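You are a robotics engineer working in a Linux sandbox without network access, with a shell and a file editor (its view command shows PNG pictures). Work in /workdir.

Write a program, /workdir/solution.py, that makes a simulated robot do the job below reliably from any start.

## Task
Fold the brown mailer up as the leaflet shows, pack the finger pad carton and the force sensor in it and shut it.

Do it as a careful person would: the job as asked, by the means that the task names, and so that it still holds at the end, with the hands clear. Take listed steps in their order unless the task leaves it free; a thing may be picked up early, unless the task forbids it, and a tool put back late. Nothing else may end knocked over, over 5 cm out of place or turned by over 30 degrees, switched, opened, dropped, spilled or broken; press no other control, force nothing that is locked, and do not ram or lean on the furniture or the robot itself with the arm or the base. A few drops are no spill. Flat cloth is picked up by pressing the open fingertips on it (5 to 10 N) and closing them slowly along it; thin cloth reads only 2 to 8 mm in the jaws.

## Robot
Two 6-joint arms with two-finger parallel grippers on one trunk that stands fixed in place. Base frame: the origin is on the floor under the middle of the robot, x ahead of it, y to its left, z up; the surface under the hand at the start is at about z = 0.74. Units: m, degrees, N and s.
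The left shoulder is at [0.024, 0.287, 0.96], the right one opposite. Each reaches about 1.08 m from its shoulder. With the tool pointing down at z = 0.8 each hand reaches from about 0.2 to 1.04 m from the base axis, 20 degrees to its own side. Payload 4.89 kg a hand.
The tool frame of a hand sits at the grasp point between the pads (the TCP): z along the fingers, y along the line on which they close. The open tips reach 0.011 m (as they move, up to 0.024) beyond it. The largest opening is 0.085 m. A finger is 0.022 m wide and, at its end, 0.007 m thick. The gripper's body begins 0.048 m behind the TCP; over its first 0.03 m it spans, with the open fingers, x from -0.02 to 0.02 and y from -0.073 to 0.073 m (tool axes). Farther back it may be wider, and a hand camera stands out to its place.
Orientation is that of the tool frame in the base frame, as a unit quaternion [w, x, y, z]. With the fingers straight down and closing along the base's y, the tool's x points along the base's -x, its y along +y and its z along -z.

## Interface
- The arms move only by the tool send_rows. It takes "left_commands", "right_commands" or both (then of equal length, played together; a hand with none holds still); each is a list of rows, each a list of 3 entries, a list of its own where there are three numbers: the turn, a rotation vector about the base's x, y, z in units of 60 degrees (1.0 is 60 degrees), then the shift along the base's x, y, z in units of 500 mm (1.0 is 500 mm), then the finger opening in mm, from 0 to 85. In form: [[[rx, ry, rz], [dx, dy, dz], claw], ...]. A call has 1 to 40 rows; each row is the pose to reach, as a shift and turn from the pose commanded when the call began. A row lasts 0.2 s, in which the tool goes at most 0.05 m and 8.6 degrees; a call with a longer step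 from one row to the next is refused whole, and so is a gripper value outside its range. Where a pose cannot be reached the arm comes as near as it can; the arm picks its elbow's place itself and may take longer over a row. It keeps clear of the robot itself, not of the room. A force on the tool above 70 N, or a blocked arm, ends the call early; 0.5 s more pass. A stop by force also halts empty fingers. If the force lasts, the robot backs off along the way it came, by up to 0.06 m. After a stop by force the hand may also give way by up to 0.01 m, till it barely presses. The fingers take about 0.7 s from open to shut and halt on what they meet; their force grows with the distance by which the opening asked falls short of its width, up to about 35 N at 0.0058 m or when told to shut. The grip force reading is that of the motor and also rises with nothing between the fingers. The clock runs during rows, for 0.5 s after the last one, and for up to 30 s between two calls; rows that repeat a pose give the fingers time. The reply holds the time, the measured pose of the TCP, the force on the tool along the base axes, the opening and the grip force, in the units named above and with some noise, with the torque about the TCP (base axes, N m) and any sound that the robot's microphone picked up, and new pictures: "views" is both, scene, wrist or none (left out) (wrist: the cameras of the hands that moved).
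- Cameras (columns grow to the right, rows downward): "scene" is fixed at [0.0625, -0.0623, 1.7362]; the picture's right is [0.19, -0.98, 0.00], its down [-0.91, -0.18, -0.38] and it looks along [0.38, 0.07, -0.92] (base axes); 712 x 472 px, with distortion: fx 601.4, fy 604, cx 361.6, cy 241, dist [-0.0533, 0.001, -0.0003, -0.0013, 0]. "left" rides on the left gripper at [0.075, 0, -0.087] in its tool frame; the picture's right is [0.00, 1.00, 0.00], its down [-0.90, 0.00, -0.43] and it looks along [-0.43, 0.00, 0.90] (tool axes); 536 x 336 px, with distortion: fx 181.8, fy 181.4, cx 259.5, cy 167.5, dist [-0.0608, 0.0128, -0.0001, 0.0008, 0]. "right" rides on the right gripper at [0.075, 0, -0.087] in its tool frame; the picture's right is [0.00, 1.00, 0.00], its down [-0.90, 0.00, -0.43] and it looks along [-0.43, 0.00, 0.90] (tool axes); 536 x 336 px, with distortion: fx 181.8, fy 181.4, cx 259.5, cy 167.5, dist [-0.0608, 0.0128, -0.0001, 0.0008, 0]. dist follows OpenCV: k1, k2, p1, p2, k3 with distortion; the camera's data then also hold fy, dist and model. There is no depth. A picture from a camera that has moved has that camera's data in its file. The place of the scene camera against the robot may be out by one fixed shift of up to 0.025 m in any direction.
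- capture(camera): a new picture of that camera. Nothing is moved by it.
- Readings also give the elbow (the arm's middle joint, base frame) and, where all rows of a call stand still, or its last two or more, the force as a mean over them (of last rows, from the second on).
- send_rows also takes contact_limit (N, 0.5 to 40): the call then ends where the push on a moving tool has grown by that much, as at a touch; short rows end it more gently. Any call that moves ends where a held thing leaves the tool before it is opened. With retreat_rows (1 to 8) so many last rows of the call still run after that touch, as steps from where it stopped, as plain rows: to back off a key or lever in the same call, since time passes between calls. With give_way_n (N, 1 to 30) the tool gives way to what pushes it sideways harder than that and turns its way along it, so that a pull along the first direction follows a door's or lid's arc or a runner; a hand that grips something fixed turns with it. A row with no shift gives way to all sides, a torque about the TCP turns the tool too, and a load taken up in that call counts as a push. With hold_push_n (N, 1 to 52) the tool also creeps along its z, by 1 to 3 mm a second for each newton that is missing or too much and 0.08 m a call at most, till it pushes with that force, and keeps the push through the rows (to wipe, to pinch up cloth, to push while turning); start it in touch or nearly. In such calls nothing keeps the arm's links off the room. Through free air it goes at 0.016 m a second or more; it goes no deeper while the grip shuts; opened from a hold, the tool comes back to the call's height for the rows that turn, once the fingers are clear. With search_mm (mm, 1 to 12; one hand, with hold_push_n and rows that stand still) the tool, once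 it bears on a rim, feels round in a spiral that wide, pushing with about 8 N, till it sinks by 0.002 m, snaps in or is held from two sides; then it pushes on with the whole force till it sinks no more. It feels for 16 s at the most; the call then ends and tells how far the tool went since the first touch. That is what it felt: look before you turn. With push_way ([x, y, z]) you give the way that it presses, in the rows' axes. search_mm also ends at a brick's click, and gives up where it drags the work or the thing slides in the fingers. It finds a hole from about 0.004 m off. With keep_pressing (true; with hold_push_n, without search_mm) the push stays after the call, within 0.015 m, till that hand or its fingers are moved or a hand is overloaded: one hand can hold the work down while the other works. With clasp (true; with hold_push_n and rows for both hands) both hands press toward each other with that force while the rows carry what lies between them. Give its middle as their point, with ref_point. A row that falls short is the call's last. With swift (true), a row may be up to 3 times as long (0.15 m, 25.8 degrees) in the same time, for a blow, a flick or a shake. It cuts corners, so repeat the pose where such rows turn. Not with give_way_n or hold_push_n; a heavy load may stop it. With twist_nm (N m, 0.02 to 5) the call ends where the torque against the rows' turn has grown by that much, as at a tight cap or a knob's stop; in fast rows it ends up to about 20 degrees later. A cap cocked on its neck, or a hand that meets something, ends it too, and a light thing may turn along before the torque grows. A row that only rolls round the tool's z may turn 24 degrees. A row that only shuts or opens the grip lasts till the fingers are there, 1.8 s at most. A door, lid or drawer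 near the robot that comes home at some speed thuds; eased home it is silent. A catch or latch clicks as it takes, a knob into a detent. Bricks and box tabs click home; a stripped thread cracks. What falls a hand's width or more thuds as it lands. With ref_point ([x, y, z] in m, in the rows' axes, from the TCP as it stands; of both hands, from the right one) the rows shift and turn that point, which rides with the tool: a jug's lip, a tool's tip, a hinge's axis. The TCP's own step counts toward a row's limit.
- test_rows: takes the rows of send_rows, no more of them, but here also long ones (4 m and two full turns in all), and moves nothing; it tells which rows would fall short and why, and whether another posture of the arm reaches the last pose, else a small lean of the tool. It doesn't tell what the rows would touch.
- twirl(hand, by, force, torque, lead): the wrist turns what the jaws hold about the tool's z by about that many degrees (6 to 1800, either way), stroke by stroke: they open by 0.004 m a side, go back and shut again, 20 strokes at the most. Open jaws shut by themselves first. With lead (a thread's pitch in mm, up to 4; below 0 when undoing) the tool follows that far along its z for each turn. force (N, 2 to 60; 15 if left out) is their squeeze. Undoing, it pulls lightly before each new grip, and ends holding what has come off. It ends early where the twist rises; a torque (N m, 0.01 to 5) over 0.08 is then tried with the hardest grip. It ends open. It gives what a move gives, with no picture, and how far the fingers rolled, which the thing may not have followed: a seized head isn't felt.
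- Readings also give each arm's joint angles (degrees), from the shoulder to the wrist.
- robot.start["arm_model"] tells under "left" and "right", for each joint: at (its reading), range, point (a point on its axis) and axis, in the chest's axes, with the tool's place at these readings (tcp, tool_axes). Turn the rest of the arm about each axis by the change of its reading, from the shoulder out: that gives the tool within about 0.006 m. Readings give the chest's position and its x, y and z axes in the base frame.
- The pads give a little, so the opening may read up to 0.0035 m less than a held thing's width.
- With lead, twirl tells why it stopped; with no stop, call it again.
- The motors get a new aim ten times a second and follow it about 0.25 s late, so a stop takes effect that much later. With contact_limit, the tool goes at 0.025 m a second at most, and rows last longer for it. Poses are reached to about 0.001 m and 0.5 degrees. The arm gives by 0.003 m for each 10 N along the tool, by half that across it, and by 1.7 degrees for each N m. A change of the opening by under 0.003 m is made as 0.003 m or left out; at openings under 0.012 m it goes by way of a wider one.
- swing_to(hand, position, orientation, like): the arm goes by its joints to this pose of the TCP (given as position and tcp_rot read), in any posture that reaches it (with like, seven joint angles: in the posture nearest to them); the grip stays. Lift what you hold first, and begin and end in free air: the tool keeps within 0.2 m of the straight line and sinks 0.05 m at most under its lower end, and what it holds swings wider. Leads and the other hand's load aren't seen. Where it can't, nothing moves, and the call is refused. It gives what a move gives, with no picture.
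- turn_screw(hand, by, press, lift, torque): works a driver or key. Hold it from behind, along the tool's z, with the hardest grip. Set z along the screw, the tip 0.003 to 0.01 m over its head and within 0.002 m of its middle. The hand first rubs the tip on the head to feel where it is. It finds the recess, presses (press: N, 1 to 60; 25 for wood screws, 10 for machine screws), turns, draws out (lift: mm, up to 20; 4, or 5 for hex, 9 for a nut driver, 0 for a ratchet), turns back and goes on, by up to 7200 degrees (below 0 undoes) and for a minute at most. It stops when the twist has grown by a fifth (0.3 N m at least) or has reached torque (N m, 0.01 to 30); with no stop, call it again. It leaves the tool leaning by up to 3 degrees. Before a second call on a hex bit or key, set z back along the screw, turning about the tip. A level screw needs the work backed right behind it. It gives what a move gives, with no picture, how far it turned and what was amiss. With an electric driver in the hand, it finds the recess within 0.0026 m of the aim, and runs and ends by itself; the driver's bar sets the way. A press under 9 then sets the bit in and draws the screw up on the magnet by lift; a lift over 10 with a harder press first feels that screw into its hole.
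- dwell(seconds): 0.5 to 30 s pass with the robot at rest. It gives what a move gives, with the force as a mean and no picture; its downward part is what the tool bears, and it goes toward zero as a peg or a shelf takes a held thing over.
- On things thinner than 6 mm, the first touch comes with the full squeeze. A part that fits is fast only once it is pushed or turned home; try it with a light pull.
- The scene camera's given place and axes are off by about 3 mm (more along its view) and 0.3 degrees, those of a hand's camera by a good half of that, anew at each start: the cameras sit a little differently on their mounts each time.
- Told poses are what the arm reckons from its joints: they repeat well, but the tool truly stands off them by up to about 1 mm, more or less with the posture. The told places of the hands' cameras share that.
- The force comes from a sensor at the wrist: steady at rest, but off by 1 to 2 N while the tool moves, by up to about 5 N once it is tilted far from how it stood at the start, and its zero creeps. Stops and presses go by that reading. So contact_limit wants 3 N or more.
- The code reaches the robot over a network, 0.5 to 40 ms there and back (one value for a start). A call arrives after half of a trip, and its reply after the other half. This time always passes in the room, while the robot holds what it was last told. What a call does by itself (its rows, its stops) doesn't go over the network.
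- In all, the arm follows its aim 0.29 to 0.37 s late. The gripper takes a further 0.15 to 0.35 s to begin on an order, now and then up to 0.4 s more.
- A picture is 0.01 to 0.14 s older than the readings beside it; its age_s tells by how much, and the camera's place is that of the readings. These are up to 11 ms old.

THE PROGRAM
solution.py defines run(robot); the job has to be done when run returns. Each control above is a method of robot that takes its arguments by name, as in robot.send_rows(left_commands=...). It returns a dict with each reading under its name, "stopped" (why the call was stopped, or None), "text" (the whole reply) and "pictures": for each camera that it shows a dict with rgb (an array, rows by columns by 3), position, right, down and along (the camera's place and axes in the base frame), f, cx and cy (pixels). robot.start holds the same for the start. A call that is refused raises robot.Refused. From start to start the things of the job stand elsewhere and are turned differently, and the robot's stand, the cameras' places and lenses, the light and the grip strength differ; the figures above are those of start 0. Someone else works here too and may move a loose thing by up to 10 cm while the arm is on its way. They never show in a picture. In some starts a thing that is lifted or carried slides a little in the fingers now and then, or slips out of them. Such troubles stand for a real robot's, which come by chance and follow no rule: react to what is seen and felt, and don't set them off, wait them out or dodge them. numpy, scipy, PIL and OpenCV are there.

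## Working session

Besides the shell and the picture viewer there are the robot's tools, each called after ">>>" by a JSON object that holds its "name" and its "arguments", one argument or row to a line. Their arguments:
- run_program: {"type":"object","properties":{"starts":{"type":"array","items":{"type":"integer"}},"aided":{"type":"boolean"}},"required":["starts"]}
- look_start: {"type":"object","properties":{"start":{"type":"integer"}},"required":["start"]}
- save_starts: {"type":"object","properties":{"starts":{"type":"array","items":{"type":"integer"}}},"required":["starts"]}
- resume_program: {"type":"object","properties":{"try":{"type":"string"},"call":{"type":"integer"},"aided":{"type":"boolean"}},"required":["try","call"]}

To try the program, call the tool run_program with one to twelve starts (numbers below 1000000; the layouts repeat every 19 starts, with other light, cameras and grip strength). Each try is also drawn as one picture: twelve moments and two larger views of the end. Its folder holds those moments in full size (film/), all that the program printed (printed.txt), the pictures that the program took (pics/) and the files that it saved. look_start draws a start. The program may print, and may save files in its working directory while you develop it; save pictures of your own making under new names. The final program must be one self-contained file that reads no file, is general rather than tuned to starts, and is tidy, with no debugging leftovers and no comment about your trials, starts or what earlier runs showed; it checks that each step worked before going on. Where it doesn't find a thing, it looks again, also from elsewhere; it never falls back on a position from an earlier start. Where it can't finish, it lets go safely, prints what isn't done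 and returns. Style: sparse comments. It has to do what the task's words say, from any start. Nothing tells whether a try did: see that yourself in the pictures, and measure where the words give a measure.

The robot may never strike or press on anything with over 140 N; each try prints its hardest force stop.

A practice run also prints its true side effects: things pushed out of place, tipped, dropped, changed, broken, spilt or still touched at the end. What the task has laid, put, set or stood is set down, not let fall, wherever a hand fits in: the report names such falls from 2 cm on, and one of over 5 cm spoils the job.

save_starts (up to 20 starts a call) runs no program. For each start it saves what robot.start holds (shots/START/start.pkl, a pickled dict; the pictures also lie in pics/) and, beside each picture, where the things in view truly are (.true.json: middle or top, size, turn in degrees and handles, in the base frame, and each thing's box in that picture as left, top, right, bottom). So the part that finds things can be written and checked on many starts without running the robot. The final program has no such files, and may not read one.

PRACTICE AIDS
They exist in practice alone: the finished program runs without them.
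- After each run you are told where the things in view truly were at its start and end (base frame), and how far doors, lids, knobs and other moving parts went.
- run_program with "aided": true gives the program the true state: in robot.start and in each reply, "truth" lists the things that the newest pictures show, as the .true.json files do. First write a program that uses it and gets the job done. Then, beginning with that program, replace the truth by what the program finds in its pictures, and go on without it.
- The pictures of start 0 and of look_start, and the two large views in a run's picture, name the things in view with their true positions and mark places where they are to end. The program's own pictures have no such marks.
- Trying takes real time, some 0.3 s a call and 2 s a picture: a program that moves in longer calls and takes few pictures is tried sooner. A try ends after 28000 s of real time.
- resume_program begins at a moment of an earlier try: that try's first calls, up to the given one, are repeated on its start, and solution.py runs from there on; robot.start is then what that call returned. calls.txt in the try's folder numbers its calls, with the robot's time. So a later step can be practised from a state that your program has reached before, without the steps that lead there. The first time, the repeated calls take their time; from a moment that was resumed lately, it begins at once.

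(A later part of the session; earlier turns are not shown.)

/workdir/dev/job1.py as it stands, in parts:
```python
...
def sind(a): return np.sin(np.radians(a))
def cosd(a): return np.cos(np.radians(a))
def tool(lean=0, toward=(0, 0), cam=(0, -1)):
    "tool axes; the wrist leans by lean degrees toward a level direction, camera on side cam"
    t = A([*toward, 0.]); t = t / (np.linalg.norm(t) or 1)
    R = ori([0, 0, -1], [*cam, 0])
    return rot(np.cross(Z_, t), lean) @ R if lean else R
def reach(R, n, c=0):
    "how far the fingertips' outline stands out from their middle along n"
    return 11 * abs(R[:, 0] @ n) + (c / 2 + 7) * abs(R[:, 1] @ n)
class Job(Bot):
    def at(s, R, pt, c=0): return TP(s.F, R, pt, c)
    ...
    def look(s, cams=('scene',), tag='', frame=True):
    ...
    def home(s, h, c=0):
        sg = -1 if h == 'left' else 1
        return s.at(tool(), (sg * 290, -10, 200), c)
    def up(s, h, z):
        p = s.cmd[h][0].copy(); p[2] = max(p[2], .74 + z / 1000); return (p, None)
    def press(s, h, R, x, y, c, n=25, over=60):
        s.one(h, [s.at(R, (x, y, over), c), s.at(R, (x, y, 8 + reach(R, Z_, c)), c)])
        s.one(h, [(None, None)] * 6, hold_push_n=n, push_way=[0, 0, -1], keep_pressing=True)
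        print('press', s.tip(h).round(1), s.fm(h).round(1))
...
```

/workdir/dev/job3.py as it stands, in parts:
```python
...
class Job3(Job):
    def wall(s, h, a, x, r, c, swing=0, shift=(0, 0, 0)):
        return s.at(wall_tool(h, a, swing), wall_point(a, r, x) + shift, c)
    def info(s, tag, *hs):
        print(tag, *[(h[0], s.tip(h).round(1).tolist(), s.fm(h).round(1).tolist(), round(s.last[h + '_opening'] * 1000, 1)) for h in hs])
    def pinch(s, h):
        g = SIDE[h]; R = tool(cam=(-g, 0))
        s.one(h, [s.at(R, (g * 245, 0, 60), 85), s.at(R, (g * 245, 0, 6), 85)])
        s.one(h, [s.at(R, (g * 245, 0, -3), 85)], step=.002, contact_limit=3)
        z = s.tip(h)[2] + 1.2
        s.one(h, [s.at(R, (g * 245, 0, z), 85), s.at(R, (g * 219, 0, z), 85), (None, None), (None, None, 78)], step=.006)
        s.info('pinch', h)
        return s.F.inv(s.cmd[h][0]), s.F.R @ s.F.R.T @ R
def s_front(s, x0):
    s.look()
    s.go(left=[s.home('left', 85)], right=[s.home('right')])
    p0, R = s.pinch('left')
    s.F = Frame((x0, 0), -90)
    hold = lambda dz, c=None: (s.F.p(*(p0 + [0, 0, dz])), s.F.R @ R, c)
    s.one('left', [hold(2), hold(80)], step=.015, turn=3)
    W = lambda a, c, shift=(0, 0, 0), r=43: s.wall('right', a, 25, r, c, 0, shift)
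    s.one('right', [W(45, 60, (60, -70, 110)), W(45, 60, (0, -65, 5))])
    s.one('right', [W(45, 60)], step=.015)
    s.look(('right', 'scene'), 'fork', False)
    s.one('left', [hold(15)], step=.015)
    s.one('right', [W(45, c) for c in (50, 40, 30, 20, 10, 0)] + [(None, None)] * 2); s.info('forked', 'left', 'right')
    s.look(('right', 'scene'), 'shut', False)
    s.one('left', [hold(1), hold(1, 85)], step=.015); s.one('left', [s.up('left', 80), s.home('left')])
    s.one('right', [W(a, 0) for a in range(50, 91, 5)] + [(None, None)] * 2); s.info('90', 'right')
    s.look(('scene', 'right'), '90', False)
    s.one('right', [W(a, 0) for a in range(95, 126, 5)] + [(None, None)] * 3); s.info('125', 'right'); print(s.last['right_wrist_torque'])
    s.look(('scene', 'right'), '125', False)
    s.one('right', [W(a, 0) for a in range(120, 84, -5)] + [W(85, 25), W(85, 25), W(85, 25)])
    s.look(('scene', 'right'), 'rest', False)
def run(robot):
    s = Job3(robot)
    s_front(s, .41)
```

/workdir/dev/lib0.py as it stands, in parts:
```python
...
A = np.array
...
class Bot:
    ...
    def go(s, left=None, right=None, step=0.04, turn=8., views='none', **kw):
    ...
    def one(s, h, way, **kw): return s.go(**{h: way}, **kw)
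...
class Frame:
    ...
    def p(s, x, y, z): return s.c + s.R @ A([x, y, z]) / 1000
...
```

>>> {"name": "run_program", "arguments": {
  "starts": [26,2,9,14],
  "aided": true
}}

```text
start 26: the program ran to its end; ended at 72 s after 31 calls; force stops 0; side effects: none; picture: runs/019_start26/film.png
truly, at the start (base frame, m): brown mailer middle [0.472, 0.091, 0.741], turned -96.0 degrees; finger pad carton middle [0.645, -0.217, 0.749], turned 154.0 degrees; brown mailer inside top [0.476, 0.091, 0.743], turned -96.0 degrees; force sensor middle [0.596, 0.273, 0.749], turned 17.0 degrees; brown mailer left inner wall middle [0.493, 0.284, 0.741], turned to -0.0 degrees (shut 90.0, open 0.0); brown mailer left wall top middle [0.489, 0.25, 0.741], turned to -0.0 degrees (shut 90.0, open 0.0); brown mailer left outer wall middle [0.485, 0.215, 0.741], turned to -0.0 degrees (shut 90.0, open 0.0); brown mailer left back ear middle [0.56, 0.192, 0.741], turned to 0.0 degrees (shut 90.0, open 0.0); brown mailer left lid wing middle [0.636, 0.178, 0.741], turned to 0.0 degrees (shut 90.0, open 0.0); brown mailer left front ear middle [0.408, 0.209, 0.741], turned to -0.0 degrees (shut 90.0, open 0.0); brown mailer back wall middle [0.55, 0.082, 0.741], turned to -0.0 degrees (shut 90.0, open 0.0); brown mailer lid middle [0.625, 0.074, 0.741], turned to -0.0 degrees (shut 90.0, open 0.0); brown mailer front wall middle [0.395, 0.099, 0.741], turned to 0.0 degrees (shut 90.0, open 0.0); brown mailer right lid wing middle [0.613, -0.03, 0.741], turned to 0.0 degrees (shut 90.0, open 0.0); brown mailer tuck flap middle [0.698, 0.066, 0.741], turned to -0.0 degrees (shut 90.0, open 0.0); brown mailer right back ear middle [0.536, -0.027, 0.741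], turned to 0.0 degrees (shut 90.0, open 0.0)
truly, at the end (base frame, m): brown mailer middle [0.418, -0.001, 0.742], turned -90.0 degrees; finger pad carton middle [0.645, -0.217, 0.749], turned 154.0 degrees; brown mailer inside top [0.422, -0.001, 0.743], turned -90.0 degrees; force sensor middle [0.596, 0.273, 0.749], turned 17.0 degrees; brown mailer front wall middle [0.372, -0.001, 0.773], turned to 90.0 degrees (shut 90.0, open 0.0); brown mailer right front ear middle [0.366, -0.11, 0.771], turned to -19.4 degrees (shut 90.0, open 0.0); brown mailer right outer wall middle [0.419, -0.126, 0.742], turned to 0.1 degrees (shut 90.0, open 0.0); brown mailer back wall middle [0.496, -0.001, 0.741], turned to 0.0 degrees (shut 90.0, open 0.0); brown mailer left front ear middle [0.364, 0.108, 0.771], turned to -19.4 degrees (shut 90.0, open 0.0); brown mailer right wall top middle [0.419, -0.161, 0.742], turned to 0.7 degrees (shut 90.0, open 0.0); brown mailer right back ear middle [0.495, -0.111, 0.742], turned to 0.2 degrees (shut 90.0, open 0.0); brown mailer left outer wall middle [0.418, 0.124, 0.742], turned to 0.0 degrees (shut 90.0, open 0.0); brown mailer right inner wall middle [0.419, -0.195, 0.742], turned to 0.6 degrees (shut 90.0, open 0.0); brown mailer left back ear middle [0.494, 0.11, 0.742], turned to 0.1 degrees (shut 90.0, open 0.0); brown mailer left wall top middle [0.417, 0.159, 0.742], turned to 1.0 degrees (shut 90.0, open 0.0); brown mailer lid middle [0.573, 0.0, 0.742], turned to 0.0 degrees (shut 90.0, open 0.0)
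truly, parts that move: brown mailer left inner wall turns from 90 (shut) to 0 (open) degrees: -0 at the start, -6 to 1 on the way, 1 at the end; brown mailer left wall top turns from 90 (shut) to 0 (open) degrees: -0 at the start, -5.6 to 1.2 on the way, 1 at the end; brown mailer left outer wall turns from 90 (shut) to 0 (open) degrees: -0 at the start, -1.6 to 3.2 on the way, 0 at the end; brown mailer left back ear turns from 90 (shut) to 0 (open) degrees: 0 at the start, 0 to 0.1 on the way, 0.1 at the end; brown mailer left lid wing turns from 90 (shut) to 0 (open) degrees: 0 at the start, 0 to 0 on the way, 0 at the end; brown mailer left front ear turns from 90 (shut) to 0 (open) degrees: -0 at the start, -40.4 to -0 on the way, -19.4 at the end; brown mailer back wall turns from 90 (shut) to 0 (open) degrees: -0 at the start, -0.5 to 3.4 on the way, 0 at the end; brown mailer lid turns from 90 (shut) to 0 (open) degrees: -0 at the start, -0 to 0.1 on the way, 0 at the end
 T ([0.472, 0.091, 0.741], -96.0, 0) {}
STOP stopped in row 5 (left hand): the force on the tool changed by as much
pinch ('l', [-218.9, -0.4, -0.6], [0.4, -0.2, 0.3], 82.9)
forked ('l', [-218.7, -1.4, 13.5], [1.1, -2.0, -0.9], 82.9) ('r', [24.9, -75.9, 32.8], [0.7, 2.5, 2.3], 3.5)
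rest T ([0.419, -0.001, 0.742], -90.0, 1) {'fw': 46.3, 'rwt': 0.7, 'bw': 0.9, 'riw': 0.6, 'lwt': 1.1, 'liw': 1.0}
140 ('r', [25.1, -18.7, 25.7], [-2.8, -1.6, 3.8], 2.8)
peak T ([0.42, -0.001, 0.742], -90.0, 0) {'fw': 139.3, 'rfe': -6.4, 'lfe': -6.4, 'rwt': 0.7, 'riw': 0.6}
rest T ([0.419, -0.001, 0.742], -90.0, 0) {'fw': 81.8, 'rfe': -1.1, 'lfe': -1.1, 'rwt': 0.7, 'riw': 0.6, 'lwt': 1.1}
SHORT right 0.0059
155 ('r', [24.5, -14.2, 22.3], [-3.6, -6.4, 19.6], 5.3)
peak T ([0.422, 0.0, 0.743], -90.0, 1) {'fw': 151.5, 'bw': 1.4, 'rfe': -40.4, 'lfe': -40.4, 'rwt': 0.7, 'riw': 0.6}
rest T ([0.418, -0.001, 0.742], -90.0, 0) {'fw': 90.0, 'rfe': -19.4, 'lfe': -19.4, 'rwt': 0.7, 'riw': 0.6, 'lwt': 1.0}

start 2: the program ran to its end; ended at 68 s after 31 calls; force stops 0; side effects: none; picture: runs/019_start2/film.png
truly, at the start (base frame, m): brown mailer middle [0.443, 0.109, 0.741], turned -108.0 degrees; finger pad carton middle [0.451, -0.216, 0.749], turned -5.0 degrees; brown mailer inside top [0.447, 0.108, 0.743], turned -108.0 degrees; force sensor middle [0.448, 0.352, 0.749], turned -107.0 degrees; brown mailer right lid wing middle [0.557, -0.039, 0.741], turned to 0.0 degrees (shut 90.0, open 0.0); brown mailer left inner wall middle [0.504, 0.293, 0.741], turned to -0.0 degrees (shut 90.0, open 0.0); brown mailer right back ear middle [0.481, -0.02, 0.741], turned to 0.0 degrees (shut 90.0, open 0.0); brown mailer left wall top middle [0.494, 0.261, 0.741], turned to -0.0 degrees (shut 90.0, open 0.0); brown mailer left back ear middle [0.551, 0.19, 0.741], turned to 0.0 degrees (shut 90.0, open 0.0); brown mailer left outer wall middle [0.483, 0.228, 0.741], turned to -0.0 degrees (shut 90.0, open 0.0); brown mailer right inner wall middle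 [0.383, -0.075, 0.741], turned to -0.0 degrees (shut 90.0, open 0.0); brown mailer left lid wing middle [0.622, 0.16, 0.741], turned to 0.0 degrees (shut 90.0, open 0.0); brown mailer right wall top middle [0.393, -0.043, 0.741], turned to -0.0 degrees (shut 90.0, open 0.0); brown mailer right outer wall middle [0.404, -0.01, 0.741], turned to -0.0 degrees (shut 90.0, open 0.0); brown mailer lid middle [0.59, 0.061, 0.741], turned to -0.0 degrees (shut 90.0, open 0.0); brown mailer tuck flap middle [0.659, 0.038, 0.741], turned to -0.0 degrees (shut 90.0, open 0.0)
truly, at the end (base frame, m): brown mailer middle [0.452, 0.051, 0.742], turned -93.0 degrees; finger pad carton middle [0.451, -0.216, 0.749], turned -5.0 degrees; brown mailer inside top [0.456, 0.051, 0.743], turned -93.0 degrees; force sensor middle [0.362, 0.212, 0.749], turned -94.0 degrees; brown mailer front wall middle [0.374, 0.056, 0.742], turned to 0.0 degrees (shut 90.0, open 0.0); brown mailer right front ear middle [0.369, -0.054, 0.742], turned to 0.1 degrees (shut 90.0, open 0.0); brown mailer right outer wall middle [0.444, -0.073, 0.742], turned to 0.0 degrees (shut 90.0, open 0.0); brown mailer back wall middle [0.53, 0.047, 0.741], turned to 0.0 degrees (shut 90.0, open 0.0); brown mailer left front ear middle [0.382, 0.166, 0.742], turned to 0.1 degrees (shut 90.0, open 0.0); brown mailer right wall top middle [0.442, -0.108, 0.742], turned to 0.0 degrees (shut 90.0, open 0.0); brown mailer right back ear middle [0.521, -0.063, 0.742], turned to 0.0 degrees (shut 90.0, open 0.0); brown mailer left outer wall middle [0.46, 0.176, 0.742], turned to 0.0 degrees (shut 90.0, open 0.0); brown mailer right inner wall middle [0.44, -0.142, 0.742], turned to 0.0 degrees (shut 90.0, open 0.0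); brown mailer left back ear middle [0.535, 0.157, 0.742], turned to 0.0 degrees (shut 90.0, open 0.0); brown mailer left wall top middle [0.462, 0.211, 0.742], turned to 0.0 degrees (shut 90.0, open 0.0); brown mailer lid middle [0.606, 0.042, 0.742], turned to 0.0 degrees (shut 90.0, open 0.0)
truly, parts that move: brown mailer right lid wing turns from 90 (shut) to 0 (open) degrees: 0 at the start, 0 to 0 on the way, 0 at the end; brown mailer left inner wall turns from 90 (shut) to 0 (open) degrees: -0 at the start, -0 to -0 on the way, 0 at the end; brown mailer right back ear turns from 90 (shut) to 0 (open) degrees: 0 at the start, 0 to 0 on the way, 0 at the end; brown mailer left wall top turns from 90 (shut) to 0 (open) degrees: -0 at the start, -0 to -0 on the way, 0 at the end; brown mailer left back ear turns from 90 (shut) to 0 (open) degrees: 0 at the start, 0 to 0 on the way, 0 at the end; brown mailer left outer wall turns from 90 (shut) to 0 (open) degrees: -0 at the start, -0 to -0 on the way, 0 at the end; brown mailer right inner wall turns from 90 (shut) to 0 (open) degrees: -0 at the start, -0 to -0 on the way, 0 at the end; brown mailer left lid wing turns from 90 (shut) to 0 (open) degrees: 0 at the start, 0 to 0 on the way, 0 at the end
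 T ([0.443, 0.109, 0.741], -108.0, 0) {}
SHORT left 0.0045
STOP stopped in row 1 (left hand): the force on the tool changed by as much
pinch ('l', [-219.1, 0.1, 11.8], [-1.2, -0.9, 7.2], 79.2)
forked ('l', [-218.7, 0.0, 23.9], [0.5, -0.3, 0.6], 78.4) ('r', [25.7, -76.5, 31.4], [1.9, 0.5, -0.0], 0.0)
rest T ([0.434, 0.053, 0.742], -93.0, 0) {}
REACH ["right hand out of reach, approached as far as the arm can: row 4 (row 4: the arm would meet the robot's body; short by 0.007 m and 5.0 degrees)"]
REACH ["right hand out of reach, approached as far as the arm can: row 1 (row 1: the arm would meet the robot's body; short by 0.009 m and 7.0 degrees)"]
140 ('r', [58.2, -76.4, 20.3], [2.6, 0.9, 0.5], 0.0)
peak T ([0.434, 0.053, 0.742], -93.0, 0) {}
rest T ([0.434, 0.053, 0.742], -93.0, 0) {}
REACH ["right hand out of reach, approached as far as the arm can: row 8 (row 8: the arm would meet the robot's body; short by 0.005 m and 6.0 degrees)"]
REACH ["right hand out of reach, approached as far as the arm can: row 1 (row 1: the arm would meet the robot's body; short by 0.007 m and 7.0 degrees)"]
155 ('r', [25.0, -62.5, 11.1], [2.0, 0.8, 0.8], 0.0)
peak T ([0.436, 0.052, 0.742], -93.0, 0) {}
rest T ([0.452, 0.051, 0.742], -93.0, 0) {}

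start 9: the program ran to its end; ended at 69 s after 31 calls; force stops 0; side effects: none; picture: runs/019_start9/film.png
truly, at the start (base frame, m): brown mailer middle [0.482, -0.079, 0.741], turned -77.0 degrees; finger pad carton middle [0.653, -0.235, 0.749], turned -155.0 degrees; brown mailer inside top [0.485, -0.078, 0.743], turned -77.0 degrees; force sensor middle [0.59, 0.217, 0.749], turned -120.0 degrees; brown mailer right inner wall middle [0.524, -0.268, 0.741], turned to -0.0 degrees (shut 90.0, open 0.0); brown mailer right lid wing middle [0.654, -0.148, 0.741], turned to 0.0 degrees (shut 90.0, open 0.0); brown mailer right back ear middle [0.58, -0.17, 0.741], turned to 0.0 degrees (shut 90.0, open 0.0); brown mailer right wall top middle [0.516, -0.235, 0.741], turned to -0.0 degrees (shut 90.0, open 0.0); brown mailer right outer wall middle [0.509, -0.201, 0.741], turned to -0.0 degrees (shut 90.0, open 0.0); brown mailer lid middle [0.632, -0.045, 0.741], turned to -0.0 degrees (shut 90.0, open 0.0); brown mailer right front ear middle [0.431, -0.203, 0.741], turned to -0.0 degrees (shut 90.0, open 0.0); brown mailer back wall middle [0.558, -0.062, 0.741], turned to -0.0 degrees (shut 90.0, open 0.0); brown mailer tuck flap middle [0.703, -0.029, 0.741], turned to -0.0 degrees (shut 90.0, open 0.0); brown mailer left lid wing middle [0.609, 0.057, 0.741], turned to 0.0 degrees (shut 90.0, open 0.0); brown mailer left inner wall middle [0.439, 0.111, 0.741], turned to -0.0 degrees (shut 90.0, open 0.0); brown mailer left back ear middle [0.532, 0.045, 0.741], turned to 0.0 degrees (shut 90.0, open 0.0)
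truly, at the end (base frame, m): brown mailer middle [0.42, -0.002, 0.742], turned -91.0 degrees; finger pad carton middle [0.653, -0.235, 0.749], turned -155.0 degrees; brown mailer inside top [0.424, -0.003, 0.743], turned -91.0 degrees; force sensor middle [0.59, 0.217, 0.749], turned -120.0 degrees; brown mailer front wall middle [0.373, -0.002, 0.773], turned to 89.3 degrees (shut 90.0, open 0.0); brown mailer right front ear middle [0.366, -0.111, 0.771], turned to -16.2 degrees (shut 90.0, open 0.0); brown mailer right outer wall middle [0.419, -0.127, 0.742], turned to 0.0 degrees (shut 90.0, open 0.0); brown mailer back wall middle [0.498, -0.003, 0.742], turned to -0.0 degrees (shut 90.0, open 0.0); brown mailer left front ear middle [0.368, 0.107, 0.771], turned to -16.2 degrees (shut 90.0, open 0.0); brown mailer right wall top middle [0.418, -0.162, 0.742], turned to 0.7 degrees (shut 90.0, open 0.0); brown mailer right back ear middle [0.495, -0.113, 0.742], turned to 1.1 degrees (shut 90.0, open 0.0); brown mailer left outer wall middle [0.421, 0.123, 0.742], turned to 0.0 degrees (shut 90.0, open 0.0); brown mailer right inner wall middle [0.418, -0.196, 0.742], turned to 0.8 degrees (shut 90.0, open 0.0); brown mailer left back ear middle [0.497, 0.107, 0.742], turned to 0.1 degrees (shut 90.0, open 0.0); brown mailer left wall top middle [0.421, 0.157, 0.742], turned to 0.2 degrees (shut 90.0, open 0.0); brown mailer lid middle [0.574, -0.004, 0.742], turned to 0.0 degrees (shut 90.0, open 0.0)
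truly, parts that move: brown mailer right inner wall turns from 90 (shut) to 0 (open) degrees: -0 at the start, -0 to 0.9 on the way, 0.8 at the end; brown mailer right lid wing turns from 90 (shut) to 0 (open) degrees: 0 at the start, 0 to 1 on the way, 0.9 at the end; brown mailer right back ear turns from 90 (shut) to 0 (open) degrees: 0 at the start, 0 to 1.1 on the way, 1.1 at the end; brown mailer right wall top turns from 90 (shut) to 0 (open) degrees: -0 at the start, -0 to 1.2 on the way, 0.7 at the end; brown mailer right outer wall turns from 90 (shut) to 0 (open) degrees: -0 at the start, -0.7 to 2 on the way, 0 at the end; brown mailer lid turns from 90 (shut) to 0 (open) degrees: -0 at the start, -0 to 0.1 on the way, 0 at the end; brown mailer right front ear turns from 90 (shut) to 0 (open) degrees: -0 at the start, -35.1 to -0 on the way, -16.2 at the end; brown mailer back wall turns from 90 (shut) to 0 (open) degrees: -0 at the start, -0.6 to 3.3 on the way, -0 at the end
 T ([0.482, -0.079, 0.741], -77.0, 0) {}
STOP stopped in row 5 (left hand): the force on the tool changed by as much
pinch ('l', [-219.0, 0.4, -1.2], [-0.0, -0.2, 0.6], 82.7)
forked ('l', [-218.9, -0.1, 13.5], [-0.4, -0.8, -0.3], 82.7) ('r', [25.2, -76.3, 31.5], [3.2, 0.1, 0.7], 5.2)
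rest T ([0.42, -0.001, 0.742], -90.0, 1) {'fw': 46.1, 'rwt': 0.8, 'bw': 0.8, 'rbe': 1.1, 'riw': 0.9}
140 ('r', [25.6, -19.0, 25.2], [0.3, -0.7, 3.3], 2.9)
peak T ([0.421, -0.002, 0.742], -90.0, 0) {'fw': 139.2, 'rfe': -6.3, 'rbe': 1.1, 'lfe': -6.3, 'rwt': 0.8, 'riw': 0.9, 'rlw': 1.0}
rest T ([0.42, -0.002, 0.742], -90.0, 0) {'fw': 81.8, 'rfe': -1.1, 'lfe': -1.1, 'rwt': 0.8, 'rbe': 1.1, 'riw': 0.9}
SHORT right 0.0056
155 ('r', [24.6, -13.5, 22.1], [-0.8, -4.7, 21.9], 6.5)
peak T ([0.424, -0.002, 0.742], -90.0, 0) {'fw': 150.3, 'rfe': -35.1, 'rbe': 1.1, 'lfe': -35.1, 'rwt': 0.7, 'rlw': 0.9, 'riw': 0.8}
rest T ([0.42, -0.002, 0.742], -91.0, 0) {'fw': 89.3, 'rfe': -16.2, 'lfe': -16.2, 'rwt': 0.7, 'rbe': 1.1, 'riw': 0.8}

start 14: the program ran to its end; ended at 68 s after 31 calls; force stops 0; side effects: none; picture: runs/019_start14/film.png
truly, at the start (base frame, m): brown mailer middle [0.385, -0.097, 0.741], turned -98.0 degrees; finger pad carton middle [0.488, -0.315, 0.749], turned -12.0 degrees; brown mailer inside top [0.389, -0.097, 0.743], turned -98.0 degrees; force sensor middle [0.512, 0.138, 0.749], turned -30.0 degrees; brown mailer left inner wall middle [0.411, 0.095, 0.741], turned to -0.0 degrees (shut 90.0, open 0.0); brown mailer left back ear middle [0.476, 0.002, 0.741], turned to 0.0 degrees (shut 90.0, open 0.0); brown mailer left wall top middle [0.407, 0.062, 0.741], turned to -0.0 degrees (shut 90.0, open 0.0); brown mailer left lid wing middle [0.552, -0.014, 0.741], turned to 0.0 degrees (shut 90.0, open 0.0); brown mailer left outer wall middle [0.402, 0.027, 0.741], turned to -0.0 degrees (shut 90.0, open 0.0); brown mailer left front ear middle [0.324, 0.023, 0.741], turned to -0.0 degrees (shut 90.0, open 0.0); brown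 mailer right lid wing middle [0.523, -0.221, 0.741], turned to 0.0 degrees (shut 90.0, open 0.0); brown mailer lid middle [0.538, -0.117, 0.741], turned to -0.0 degrees (shut 90.0, open 0.0); brown mailer back wall middle [0.463, -0.107, 0.741], turned to -0.0 degrees (shut 90.0, open 0.0); leaflet middle [0.79, -0.082, 0.873], turned -96.0 degrees; brown mailer tuck flap middle [0.61, -0.127, 0.741], turned to -0.0 degrees (shut 90.0, open 0.0); brown mailer right back ear middle [0.446, -0.216, 0.741], turned to 0.0 degrees (shut 90.0, open 0.0)
truly, at the end (base frame, m): brown mailer middle [0.422, 0.0, 0.742], turned -91.0 degrees; finger pad carton middle [0.488, -0.315, 0.749], turned -12.0 degrees; brown mailer inside top [0.426, 0.0, 0.743], turned -91.0 degrees; force sensor middle [0.516, 0.157, 0.749], turned -30.0 degrees; brown mailer front wall middle [0.375, 0.001, 0.773], turned to 88.9 degrees (shut 90.0, open 0.0); brown mailer right front ear middle [0.369, -0.109, 0.772], turned to -14.9 degrees (shut 90.0, open 0.0); brown mailer right outer wall middle [0.421, -0.125, 0.742], turned to 0.1 degrees (shut 90.0, open 0.0); brown mailer back wall middle [0.501, -0.001, 0.741], turned to 0.1 degrees (shut 90.0, open 0.0); brown mailer left front ear middle [0.372, 0.11, 0.772], turned to -14.9 degrees (shut 90.0, open 0.0); brown mailer right wall top middle [0.421, -0.16, 0.742], turned to 0.7 degrees (shut 90.0, open 0.0); brown mailer right back ear middle [0.498, -0.111, 0.742], turned to 0.2 degrees (shut 90.0, open 0.0); brown mailer left outer wall middle [0.424, 0.125, 0.742], turned to 0.0 degrees (shut 90.0, open 0.0); brown mailer right inner wall middle [0.42, -0.194, 0.743], turned to 0.6 degrees (shut 90.0, open 0.0); brown mailer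 left back ear middle [0.5, 0.109, 0.742], turned to 0.2 degrees (shut 90.0, open 0.0); brown mailer left wall top middle [0.424, 0.16, 0.742], turned to 0.8 degrees (shut 90.0, open 0.0); brown mailer lid middle [0.577, -0.002, 0.742], turned to 0.1 degrees (shut 90.0, open 0.0)
truly, parts that move: brown mailer left inner wall turns from 90 (shut) to 0 (open) degrees: -0 at the start, -5.3 to 2.2 on the way, 1 at the end; brown mailer left back ear turns from 90 (shut) to 0 (open) degrees: 0 at the start, -1 to 0.2 on the way, 0.2 at the end; brown mailer left wall top turns from 90 (shut) to 0 (open) degrees: -0 at the start, -4.9 to 2 on the way, 0.8 at the end; brown mailer left lid wing turns from 90 (shut) to 0 (open) degrees: 0 at the start, 0 to 0 on the way, 0 at the end; brown mailer left outer wall turns from 90 (shut) to 0 (open) degrees: -0 at the start, -1.1 to 2.4 on the way, 0 at the end; brown mailer left front ear turns from 90 (shut) to 0 (open) degrees: -0 at the start, -32.6 to -0 on the way, -14.9 at the end; brown mailer right lid wing turns from 90 (shut) to 0 (open) degrees: 0 at the start, 0 to 0.3 on the way, 0.3 at the end; brown mailer lid turns from 90 (shut) to 0 (open) degrees: -0 at the start, -0 to 0.1 on the way, 0.1 at the end
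 T ([0.385, -0.097, 0.741], -98.0, 0) {}
STOP stopped in row 5 (left hand): the force on the tool changed by as much
pinch ('l', [-218.4, 0.4, -1.2], [-0.4, -0.1, -0.1], 82.8)
forked ('l', [-218.9, -0.5, 13.6], [-1.6, 0.0, -0.4], 82.8) ('r', [25.1, -76.2, 32.5], [1.6, -0.8, -0.4], 5.5)
rest T ([0.421, 0.0, 0.742], -90.0, 1) {'fw': 45.5, 'rwt': 0.7, 'bw': 0.9, 'riw': 0.6, 'lwt': 0.9, 'liw': 1.0}
140 ('r', [23.9, -17.9, 25.7], [0.2, -0.4, 4.7], 2.9)
peak T ([0.423, 0.001, 0.742], -90.0, 1) {'fw': 138.7, 'rfe': -5.5, 'lfe': -5.5, 'rwt': 0.7, 'riw': 0.6}
rest T ([0.422, 0.0, 0.741], -90.0, 0) {'fw': 81.5, 'rfe': -1.1, 'lfe': -1.1, 'rwt': 0.7, 'riw': 0.6, 'lwt': 0.9}
SHORT right 0.0062
155 ('r', [24.1, -13.6, 22.7], [-1.5, -3.3, 23.0], 6.5)
peak T ([0.427, 0.001, 0.742], -90.0, 0) {'fw': 149.7, 'rfe': -32.6, 'lfe': -32.6, 'rwt': 0.7, 'riw': 0.6}
rest T ([0.422, 0.0, 0.742], -91.0, 0) {'fw': 88.9, 'rfe': -14.9, 'lfe': -14.9, 'rwt': 0.7, 'riw': 0.6, 'lwt': 0.8}
```

```bash
cd /workdir && cat runs/012_start0/printed.txt | cut -c1-200 | tail -50; tail -32 runs/012_start0/solution.py
```

```text
start [ 0.1 -3.4 -1.8] 66.5 3.3 3
70 [-1.2 -3.1 -2.3] 71.9 3.1 3
rel [-0.1 -2.8  1.2] 58.1 0.4 0
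90 [-1.1 -3.6 -1.4] 89.6 2.0 2
rel [-0.3 -0.9  0.7] 58.7 0.4 0
105 [ 0.5 -3.9 -1.3] 104.7 0.6 0
rel [-0.  -1.2  0.6] 69.4 0.4 0
120 [ 0.2 -3.3  0.2] 117.3 0.4 0
rel [ 0.  -0.6 -0.5] 80.5 0.4 0
135 [ 1.  -2.5  2.5] 131.5 0.4 0
rel [-0.1 -0.8  0.1] 92.8 0.4 0
later [-0.6 -0.8  0. ] 92.9 0.4 0
def ori(z, x):
    z = A(z, float); z /= np.linalg.norm(z); x = A(x, float); x -= z * (x @ z); x /= np.linalg.norm(x)
    return np.stack([x, np.cross(z, x), z], 1)
def tiplen(c): return float(np.interp(c, [0, 20, 40, 60, 73, 85], [24, 24.1, 22.4, 18.8, 15.2, 10.8]))
def TP(F, R, pt, c=0, off=(0, 0, 0)):
    "pose with the tip-plane point off (tool axes, mm) at pt"
    return (F.p(*pt) - F.R @ R @ (A(off, float) + [0, 0, tiplen(c)]) / 1000, F.R @ R, c)
def run(robot):
    b = Bot(robot)
    F = Frame([0.391, -0.018], -104)
    def L(y, z, tilt=10):
        s, c = np.sin(np.radians(tilt)), np.cos(np.radians(tilt))
        Rl = ori([0, s, -c], [-1, 0, 0])
        return TP(F, Rl, (-55, y, z), 0, Rl.T @ A([0, c, s]) * 7)
    def arc(a, r=48):
        a = np.radians(a)
        return L(-46.4 - r * np.cos(a) - 1.5 * np.sin(a), 1.5 + r * np.sin(a) - 1.5 * np.cos(a))
    def st(tag):
        r = robot.dwell(seconds=0.5)
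        th = truth(b, ('left',), False)
        print(tag, (F.R.T @ A(r['left_contact_force'])).round(1), th.get('front wall', {}).get('now'), th.get('back wall', {}).get('now'), th.get('brown mailer', {}).get('tilt'))
    b.go(left=[L(-130, 60), L(-130, 60), L(-115, 8), L(-100, 8), L(-80, 10), arc(60, 40)], step=0.01)
    st('start')
    a0 = 60
    for a in (70, 90, 105, 120, 135):
        b.go(left=[arc(x) for x in np.arange(a0, a + 1, 5)])
        st(a)
        a0 = max(a - 45, 45)
        b.go(left=[arc(x) for x in np.arange(a, a0 - 1, -5)])
        st('rel')
    robot.dwell(seconds=20)
    st('later')
```

```bash
cd /workdir
python3 - <<'EOF'
s=open('/workdir/dev/job3.py').read()
s=s[:s.index('def s_front')]
s+='''
def s_front(s, x0):
    s.look()
    s.go(left=[s.home('left', 85)], right=[s.home('right')])
    p0, R = s.pinch('left')
    s.F = Frame((x0, 0), -90)
    hold = lambda dz, c=None: (s.F.p(*(p0 + [0, 0, dz])), s.F.R @ R, c)
    s.one('left', [hold(2), hold(80)], step=.015, turn=3)
    W = lambda a, c, shift=(0, 0, 0), r=36: s.wall('right', a, 25, r, c, 0, shift)
    s.one('right', [W(45, 60, (60, -50, 110), 43), W(45, 60, (0, -50, 5), 43)])
    s.one('right', [W(45, 60, r=43)], step=.015)
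    s.one('left', [hold(15)], step=.015)
    s.one('right', [W(45, c, r=43) for c in (50, 40, 30, 20, 10, 0)] + [(None, None)] * 2); s.info('forked', 'left', 'right')
    s.one('left', [hold(1), hold(1, 85)], step=.015); s.one('left', [s.up('left', 80), s.home('left')])
    s.one('right', [W(a, 0, r=43) for a in range(50, 116, 5)] + [W(a, 0, r=43) for a in range(110, 59, -10)] + [W(60, 30, r=43)] * 3)
    s.look(('scene', 'right'), 'rest')
    s.one('right', [W(55, 30), W(55, 30), W(55, 0)] + [W(a, 0) for a in range(60, 142, 5)])
    s.r.dwell(seconds=6)
    s.one('right', [W(a, 0) for a in np.linspace(135, 82, 8)] + [W(82, 30)] * 3)
    s.look(('scene', 'right'), 'rest')
def back_point(a, r, x, gap=0): return A([x, 46.4 + r * cosd(a) + gap * sind(a), 1.5 + r * sind(a) - gap * cosd(a)])
def s_back(s):
    s.look(('scene', 'right'))
    W = lambda a, c, shift=(0, 0, 0), r=36: s.wall('right', a, 25, r, c, 0, shift)
    s.one('right', [W(82, 30), W(82, 0)] + [W(a, 0, (0, 0, 2)) for a in range(77, 44, -4)])
    s.look(('scene', 'right'), 'tilted', False)
    B = tool(62, (-1, 0), (1, 0))
    s.one('left', [s.at(B, (-200, 200, 120)), s.at(B, (-110, 226, 30)), s.at(B, (-90, 226, 13)), s.at(B, (-55, 226, 13))])
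    s.look(('scene', 'left'), 'bar', False)
    s.one('right', [W(a, 0, (0, 0, 1)) for a in range(50, 76, 5)] + [W(75, 30)] * 2 + [W(75, 30, r=90)])
    s.look(('scene', 'right'), 'lowered', False)
    H = tool(12, (.5, -1), (0, -1))
    s.one('right', [s.at(H, (35, 0, 110), 0)])
    s.press('right', H, 35, 0, 0, n=20, over=100)
    def bar(a): return s.at(B, back_point(a, 180, -55, 1.5 + 7 * sind(a) + 24.7 * max(cosd(a), 0)))
    for a0, a1 in ((14, 40), (40, 65), (65, 90)):
        s.one('left', [bar(a) for a in np.linspace(a0, a1, 8)]); s.info(a1, 'left', 'right'); s.look(('scene', 'left'), '', False)
    s.r.dwell(seconds=4)
    s.one('left', [bar(a) for a in np.linspace(85, 42, 8)] + [s.at(B, back_point(42, 180, -160, 25))])
    s.one('right', [s.up('right', 130), s.at(tool(cam=(1, 0)), (185, 0, 130), 70)])
    s.look(('scene', 'left', 'right'), 'phase1')
    s.press('right', tool(cam=(1, 0)), 185, 0, 70)
    def push(a, lean): 
        R = tool(lean, (0, 1), (-1, 0)); n = A([0, -sind(a), cosd(a)])
        return s.at(R, back_point(a, 78, 0, 1.5 + reach(R, n)))
    T = tool(35, (0, 1), (-1, 0))
    s.one('left', [s.at(T, (-200, 190, 140)), s.at(T, (0, 200, 130)), push(30, 35)])
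    s.one('left', [push(a, np.interp(a, [90, 140], [35, 0])) for a in range(35, 141, 5)]); s.info(140, 'left', 'right')
    s.r.dwell(seconds=6)
    s.look(('scene', 'left', 'right'), 'peak', False)
    s.one('left', [push(a, np.interp(a, [90, 140], [35, 0])) for a in range(135, 49, -8)] + [s.at(T, (-60, 170, 130)), s.at(T, (-250, 170, 160)), s.home('left')])
    s.one('right', [s.up('right', 130), s.home('right')])
    s.look(('scene', 'left', 'right'), 'rest')
'''
open('/workdir/dev/job3.py','w').write(s)
EOF
cat > dev/m.py <<'EOF'
def run(robot):
    s = Job3(robot)
    s_front(s, .42); s_back(s)
EOF
cat dev/lib0.py dev/job1.py dev/job3.py dev/m.py > solution.py
```

```text
(no output)
```

>>> {"name": "run_program", "arguments": {
  "starts": [7],
  "aided": true
}}

```text
start 7: the program ran to its end; ended at 127 s after 62 calls; force stops 1, the hardest at 70 N; side effects: none; picture: runs/020_start7/film.png
truly, at the start (base frame, m): brown mailer middle [0.472, 0.091, 0.741], turned -96.0 degrees; finger pad carton middle [0.645, -0.217, 0.749], turned 154.0 degrees; brown mailer inside top [0.476, 0.091, 0.743], turned -96.0 degrees; force sensor middle [0.596, 0.273, 0.749], turned 17.0 degrees; brown mailer right inner wall middle [0.451, -0.102, 0.741], turned to -0.0 degrees (shut 90.0, open 0.0); brown mailer right wall top middle [0.454, -0.068, 0.741], turned to -0.0 degrees (shut 90.0, open 0.0); brown mailer right back ear middle [0.536, -0.027, 0.741], turned to 0.0 degrees (shut 90.0, open 0.0); brown mailer right outer wall middle [0.458, -0.033, 0.741], turned to -0.0 degrees (shut 90.0, open 0.0); brown mailer right lid wing middle [0.613, -0.03, 0.741], turned to 0.0 degrees (shut 90.0, open 0.0); brown mailer left inner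 wall middle [0.493, 0.284, 0.741], turned to -0.0 degrees (shut 90.0, open 0.0); brown mailer left wall top middle [0.489, 0.25, 0.741], turned to -0.0 degrees (shut 90.0, open 0.0); brown mailer right front ear middle [0.384, -0.01, 0.741], turned to -0.0 degrees (shut 90.0, open 0.0); brown mailer left back ear middle [0.56, 0.192, 0.741], turned to 0.0 degrees (shut 90.0, open 0.0); brown mailer left outer wall middle [0.485, 0.215, 0.741], turned to -0.0 degrees (shut 90.0, open 0.0); brown mailer left lid wing middle [0.636, 0.178, 0.741], turned to 0.0 degrees (shut 90.0, open 0.0); pen pot middle [0.848, 0.63, 0.789], turned -90.0 degrees
truly, at the end (base frame, m): brown mailer middle [0.287, -0.083, 0.742], turned -66.0 degrees; finger pad carton middle [0.645, -0.217, 0.749], turned 154.0 degrees; brown mailer inside top [0.291, -0.082, 0.743], turned -66.0 degrees; force sensor middle [0.596, 0.273, 0.749], turned 17.0 degrees; brown mailer right inner wall middle [0.365, -0.261, 0.742], turned to 0.0 degrees (shut 90.0, open 0.0); brown mailer right wall top middle [0.351, -0.23, 0.742], turned to 0.6 degrees (shut 90.0, open 0.0); brown mailer right lid wing middle [0.451, -0.122, 0.803], turned to -32.4 degrees (shut 90.0, open 0.0); brown mailer right back ear middle [0.394, -0.157, 0.761], turned to -1.4 degrees (shut 90.0, open 0.0); brown mailer right front ear middle [0.283, -0.205, 0.771], turned to -0.9 degrees (shut 90.0, open 0.0); brown mailer right outer wall middle [0.337, -0.198, 0.741], turned to -0.0 degrees (shut 90.0, open 0.0); brown mailer left lid wing middle [0.361, 0.063, 0.813], turned to 0.2 degrees (shut 90.0, open 0.0); brown mailer lid middle [0.404, -0.032, 0.813], turned to -2.0 degrees (shut 90.0, open 0.0); brown mailer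 back wall middle [0.351, -0.055, 0.763], turned to 42.3 degrees (shut 90.0, open 0.0); brown mailer front wall middle [0.239, -0.104, 0.772], turned to 78.8 degrees (shut 90.0, open 0.0); brown mailer tuck flap middle [0.457, -0.009, 0.827], turned to -72.1 degrees (shut 90.0, open 0.0); brown mailer left back ear middle [0.306, 0.045, 0.762], turned to 0.1 degrees (shut 90.0, open 0.0)
truly, parts that move: brown mailer right inner wall turns from 90 (shut) to 0 (open) degrees: -0 at the start, -0 to 1 on the way, 0 at the end; brown mailer right wall top turns from 90 (shut) to 0 (open) degrees: -0 at the start, -0.5 to 1.2 on the way, 0.6 at the end; brown mailer right back ear turns from 90 (shut) to 0 (open) degrees: 0 at the start, -6.1 to 0.1 on the way, -1.4 at the end; brown mailer right outer wall turns from 90 (shut) to 0 (open) degrees: -0 at the start, -0.8 to 1.8 on the way, -0 at the end; brown mailer right lid wing turns from 90 (shut) to 0 (open) degrees: 0 at the start, -59.1 to 0.4 on the way, -32.4 at the end; brown mailer left inner wall turns from 90 (shut) to 0 (open) degrees: -0 at the start, -5.3 to 2.1 on the way, 0.5 at the end; brown mailer left wall top turns from 90 (shut) to 0 (open) degrees: -0 at the start, -4.9 to 1.9 on the way, 0.1 at the end; brown mailer right front ear turns from 90 (shut) to 0 (open) degrees: -0 at the start, -5.3 to 0.1 on the way, -0.9 at the end
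 T ([0.472, 0.091, 0.741], -96.0, 0) {}
STOP stopped in row 5 (left hand): the force on the tool changed by as much
pinch ('l', [-218.6, 0.3, -0.6], [-0.7, -0.1, 0.9], 82.8)
forked ('l', [-219.1, -0.5, 13.8], [0.6, -1.6, 0.1], 82.8) ('r', [25.1, -76.0, 31.9], [-1.1, 1.2, 0.3], 5.6)
rest T ([0.417, 0.0, 0.742], -90.0, 0) {'fw': 51.5, 'rwt': 0.8, 'riw': 0.9}
rest T ([0.416, 0.0, 0.742], -90.0, 0) {'fw': 81.0, 'rfe': -1.2, 'lfe': -1.2, 'rwt': 0.8, 'riw': 0.8}
 T ([0.416, 0.0, 0.742], -90.0, 0) {'fw': 81.0, 'rfe': -1.2, 'lfe': -1.2, 'rwt': 0.8, 'riw': 0.8}
tilted T ([0.417, 0.0, 0.75], -90.0, 7) {'fw': 52.5, 'rfe': -1.2, 'lfe': -1.2, 'rwt': 0.8, 'riw': 0.8}
bar T ([0.417, 0.0, 0.75], -90.0, 7) {'fw': 52.6, 'rfe': -1.2, 'lfe': -1.2, 'rwt': 0.8}
lowered T ([0.417, 0.0, 0.747], -90.0, 7) {'fw': 80.8, 'rfe': -1.2, 'lfe': -1.2, 'bw': 0.6, 'rwt': 0.8}
press [35.3  0.4  3.7] [ 2.2 -1.3 14.4]
40 ('l', [-55.0, 200.0, 98.1], [-2.1, 1.1, -2.6], 0.0) ('r', [35.5, 0.7, 3.7], [4.1, 0.7, 18.6], 0.0)
 T ([0.417, -0.001, 0.741], -91.0, 0) {'fw': 80.7, 'tf': 2.0, 'bw': 32.7, 'rfe': -1.2, 'l': 10.5, 'rwt': 0.8, 'lfe': -1.2}
65 ('l', [-54.9, 138.8, 156.7], [-1.9, 1.3, -2.1], 0.0) ('r', [35.4, 0.7, 3.7], [3.8, 0.3, 18.4], 0.0)
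 T ([0.417, -0.001, 0.741], -91.0, 0) {'fw': 80.7, 'bw': 59.5, 'tf': 2.6, 'rfe': -1.2, 'l': 9.3, 'rwt': 0.8, 'lfe': -1.2, 'riw': 0.8}
90 ('l', [-54.6, 54.8, 181.5], [-1.3, 1.0, -1.8], 0.0) ('r', [35.4, 0.7, 3.7], [3.8, 0.2, 19.1], 0.0)
 T ([0.417, -0.001, 0.741], -91.0, 0) {'fw': 80.7, 'bw': 86.9, 'tf': 2.6, 'rfe': -1.1, 'l': 7.9, 'rwt': 0.8, 'lfe': -1.1}
SHORT right 0.0075
phase1 T ([0.417, 0.0, 0.742], -91.0, 0) {'riw': 0.8, 'rwt': 0.8, 'rfe': -1.1, 'tf': 1.4, 'l': 1.0, 'fw': 80.7}
SHORT right 0.006
press [184.7  -0.3   1.5] [ 1.5 -2.4 21.6]
STOP stopped in row 30 (right hand): the force on the tool passed its limit
SHORT left 0.0113
140 ('l', [0.7, -5.2, 66.3], [-0.7, 11.2, 19.8], 0.0) ('r', [185.4, 0.8, 2.3], [-0.3, -0.8, 4.5], 70.3)
peak T ([0.286, -0.083, 0.742], -66.0, 0) {'rbe': -6.1, 'tf': -127.3, 'l': -2.4, 'rwt': 0.6, 'rlw': -59.1, 'bw': 73.7, 'rfe': -0.9, 'fw': 78.8}
rest T ([0.287, -0.083, 0.742], -66.0, 0) {'rwt': 0.6, 'rlw': -32.4, 'rbe': -1.4, 'rfe': -0.9, 'l': -2.0, 'bw': 42.3, 'fw': 78.8, 'tf': -72.1}
```

```bash
cd /workdir && cat runs/020_start7/calls.txt | cut -c1-110 | tail -36; ls runs/020_start7/pics | grep scene.png
```

```text
27 65.1 s capture
28 65.1 s capture
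29 67.8 s send_rows
30 67.8 s capture
31 67.8 s capture
32 71.7 s send_rows
33 73.2 s send_rows
34 75.1 s send_rows
35 77.4 s send_rows
36 77.4 s capture
37 77.4 s capture
38 79.8 s send_rows
39 79.8 s capture
40 79.8 s capture
41 82.1 s send_rows
42 82.1 s capture
43 82.1 s capture
44 86.7 s dwell
45 89.6 s send_rows
46 93.3 s send_rows
47 93.3 s capture
48 93.3 s capture
49 93.3 s capture
50 94.9 s send_rows
51 97.5 s send_rows
52 103.8 s send_rows
53 109.5 s send_rows
54 116.0 s dwell
55 116.0 s capture
56 116.1 s capture
57 116.1 s capture
58 123.0 s send_rows
59 126.7 s send_rows
60 126.7 s capture
61 126.8 s capture
62 126.8 s capture
000_scene.png
001_scene.png
020_scene.png
027_scene.png
029_scene.png
032_scene.png
035_scene.png
038_scene.png
045_scene.png
048_scene.png
051_scene.png
057_scene.png
068_scene.png
074_scene.png
```

View /workdir/runs/020_start7/film.png

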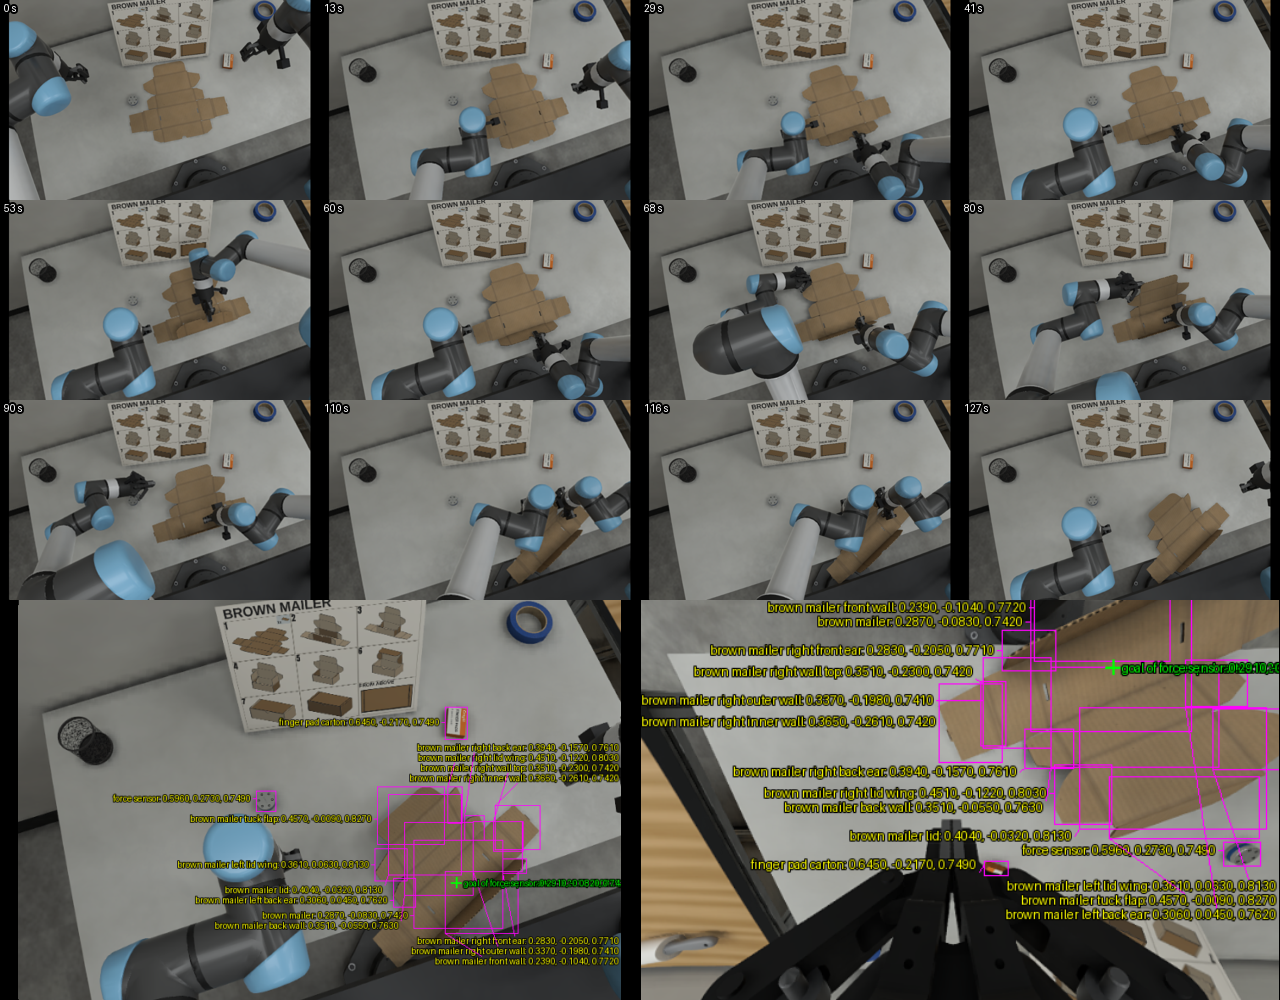

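```bash
cd /workdir && ls runs/020_start7/pics | tail -30 | grep png | tr '\n' ' '; python3 -c "
import cv2,numpy as np
d='runs/020_start7/pics/'
a=cv2.imread(d+'057_scene.png');b=cv2.imread(d+'058_left.png');c=cv2.imread(d+'059_right.png')
im=np.zeros((672,712+536,3),np.uint8);im[:472,:712]=a;im[:336,712:]=b;im[336:,712:]=c
cv2.imwrite('v/t.png',im)"
```

```text
045_scene.png 046_left.png 048_scene.png 049_left.png 051_scene.png 052_left.png 057_scene.png 058_left.png 059_right.png 068_scene.png 069_left.png 070_right.png 074_scene.png 075_left.png 076_right.png 
```

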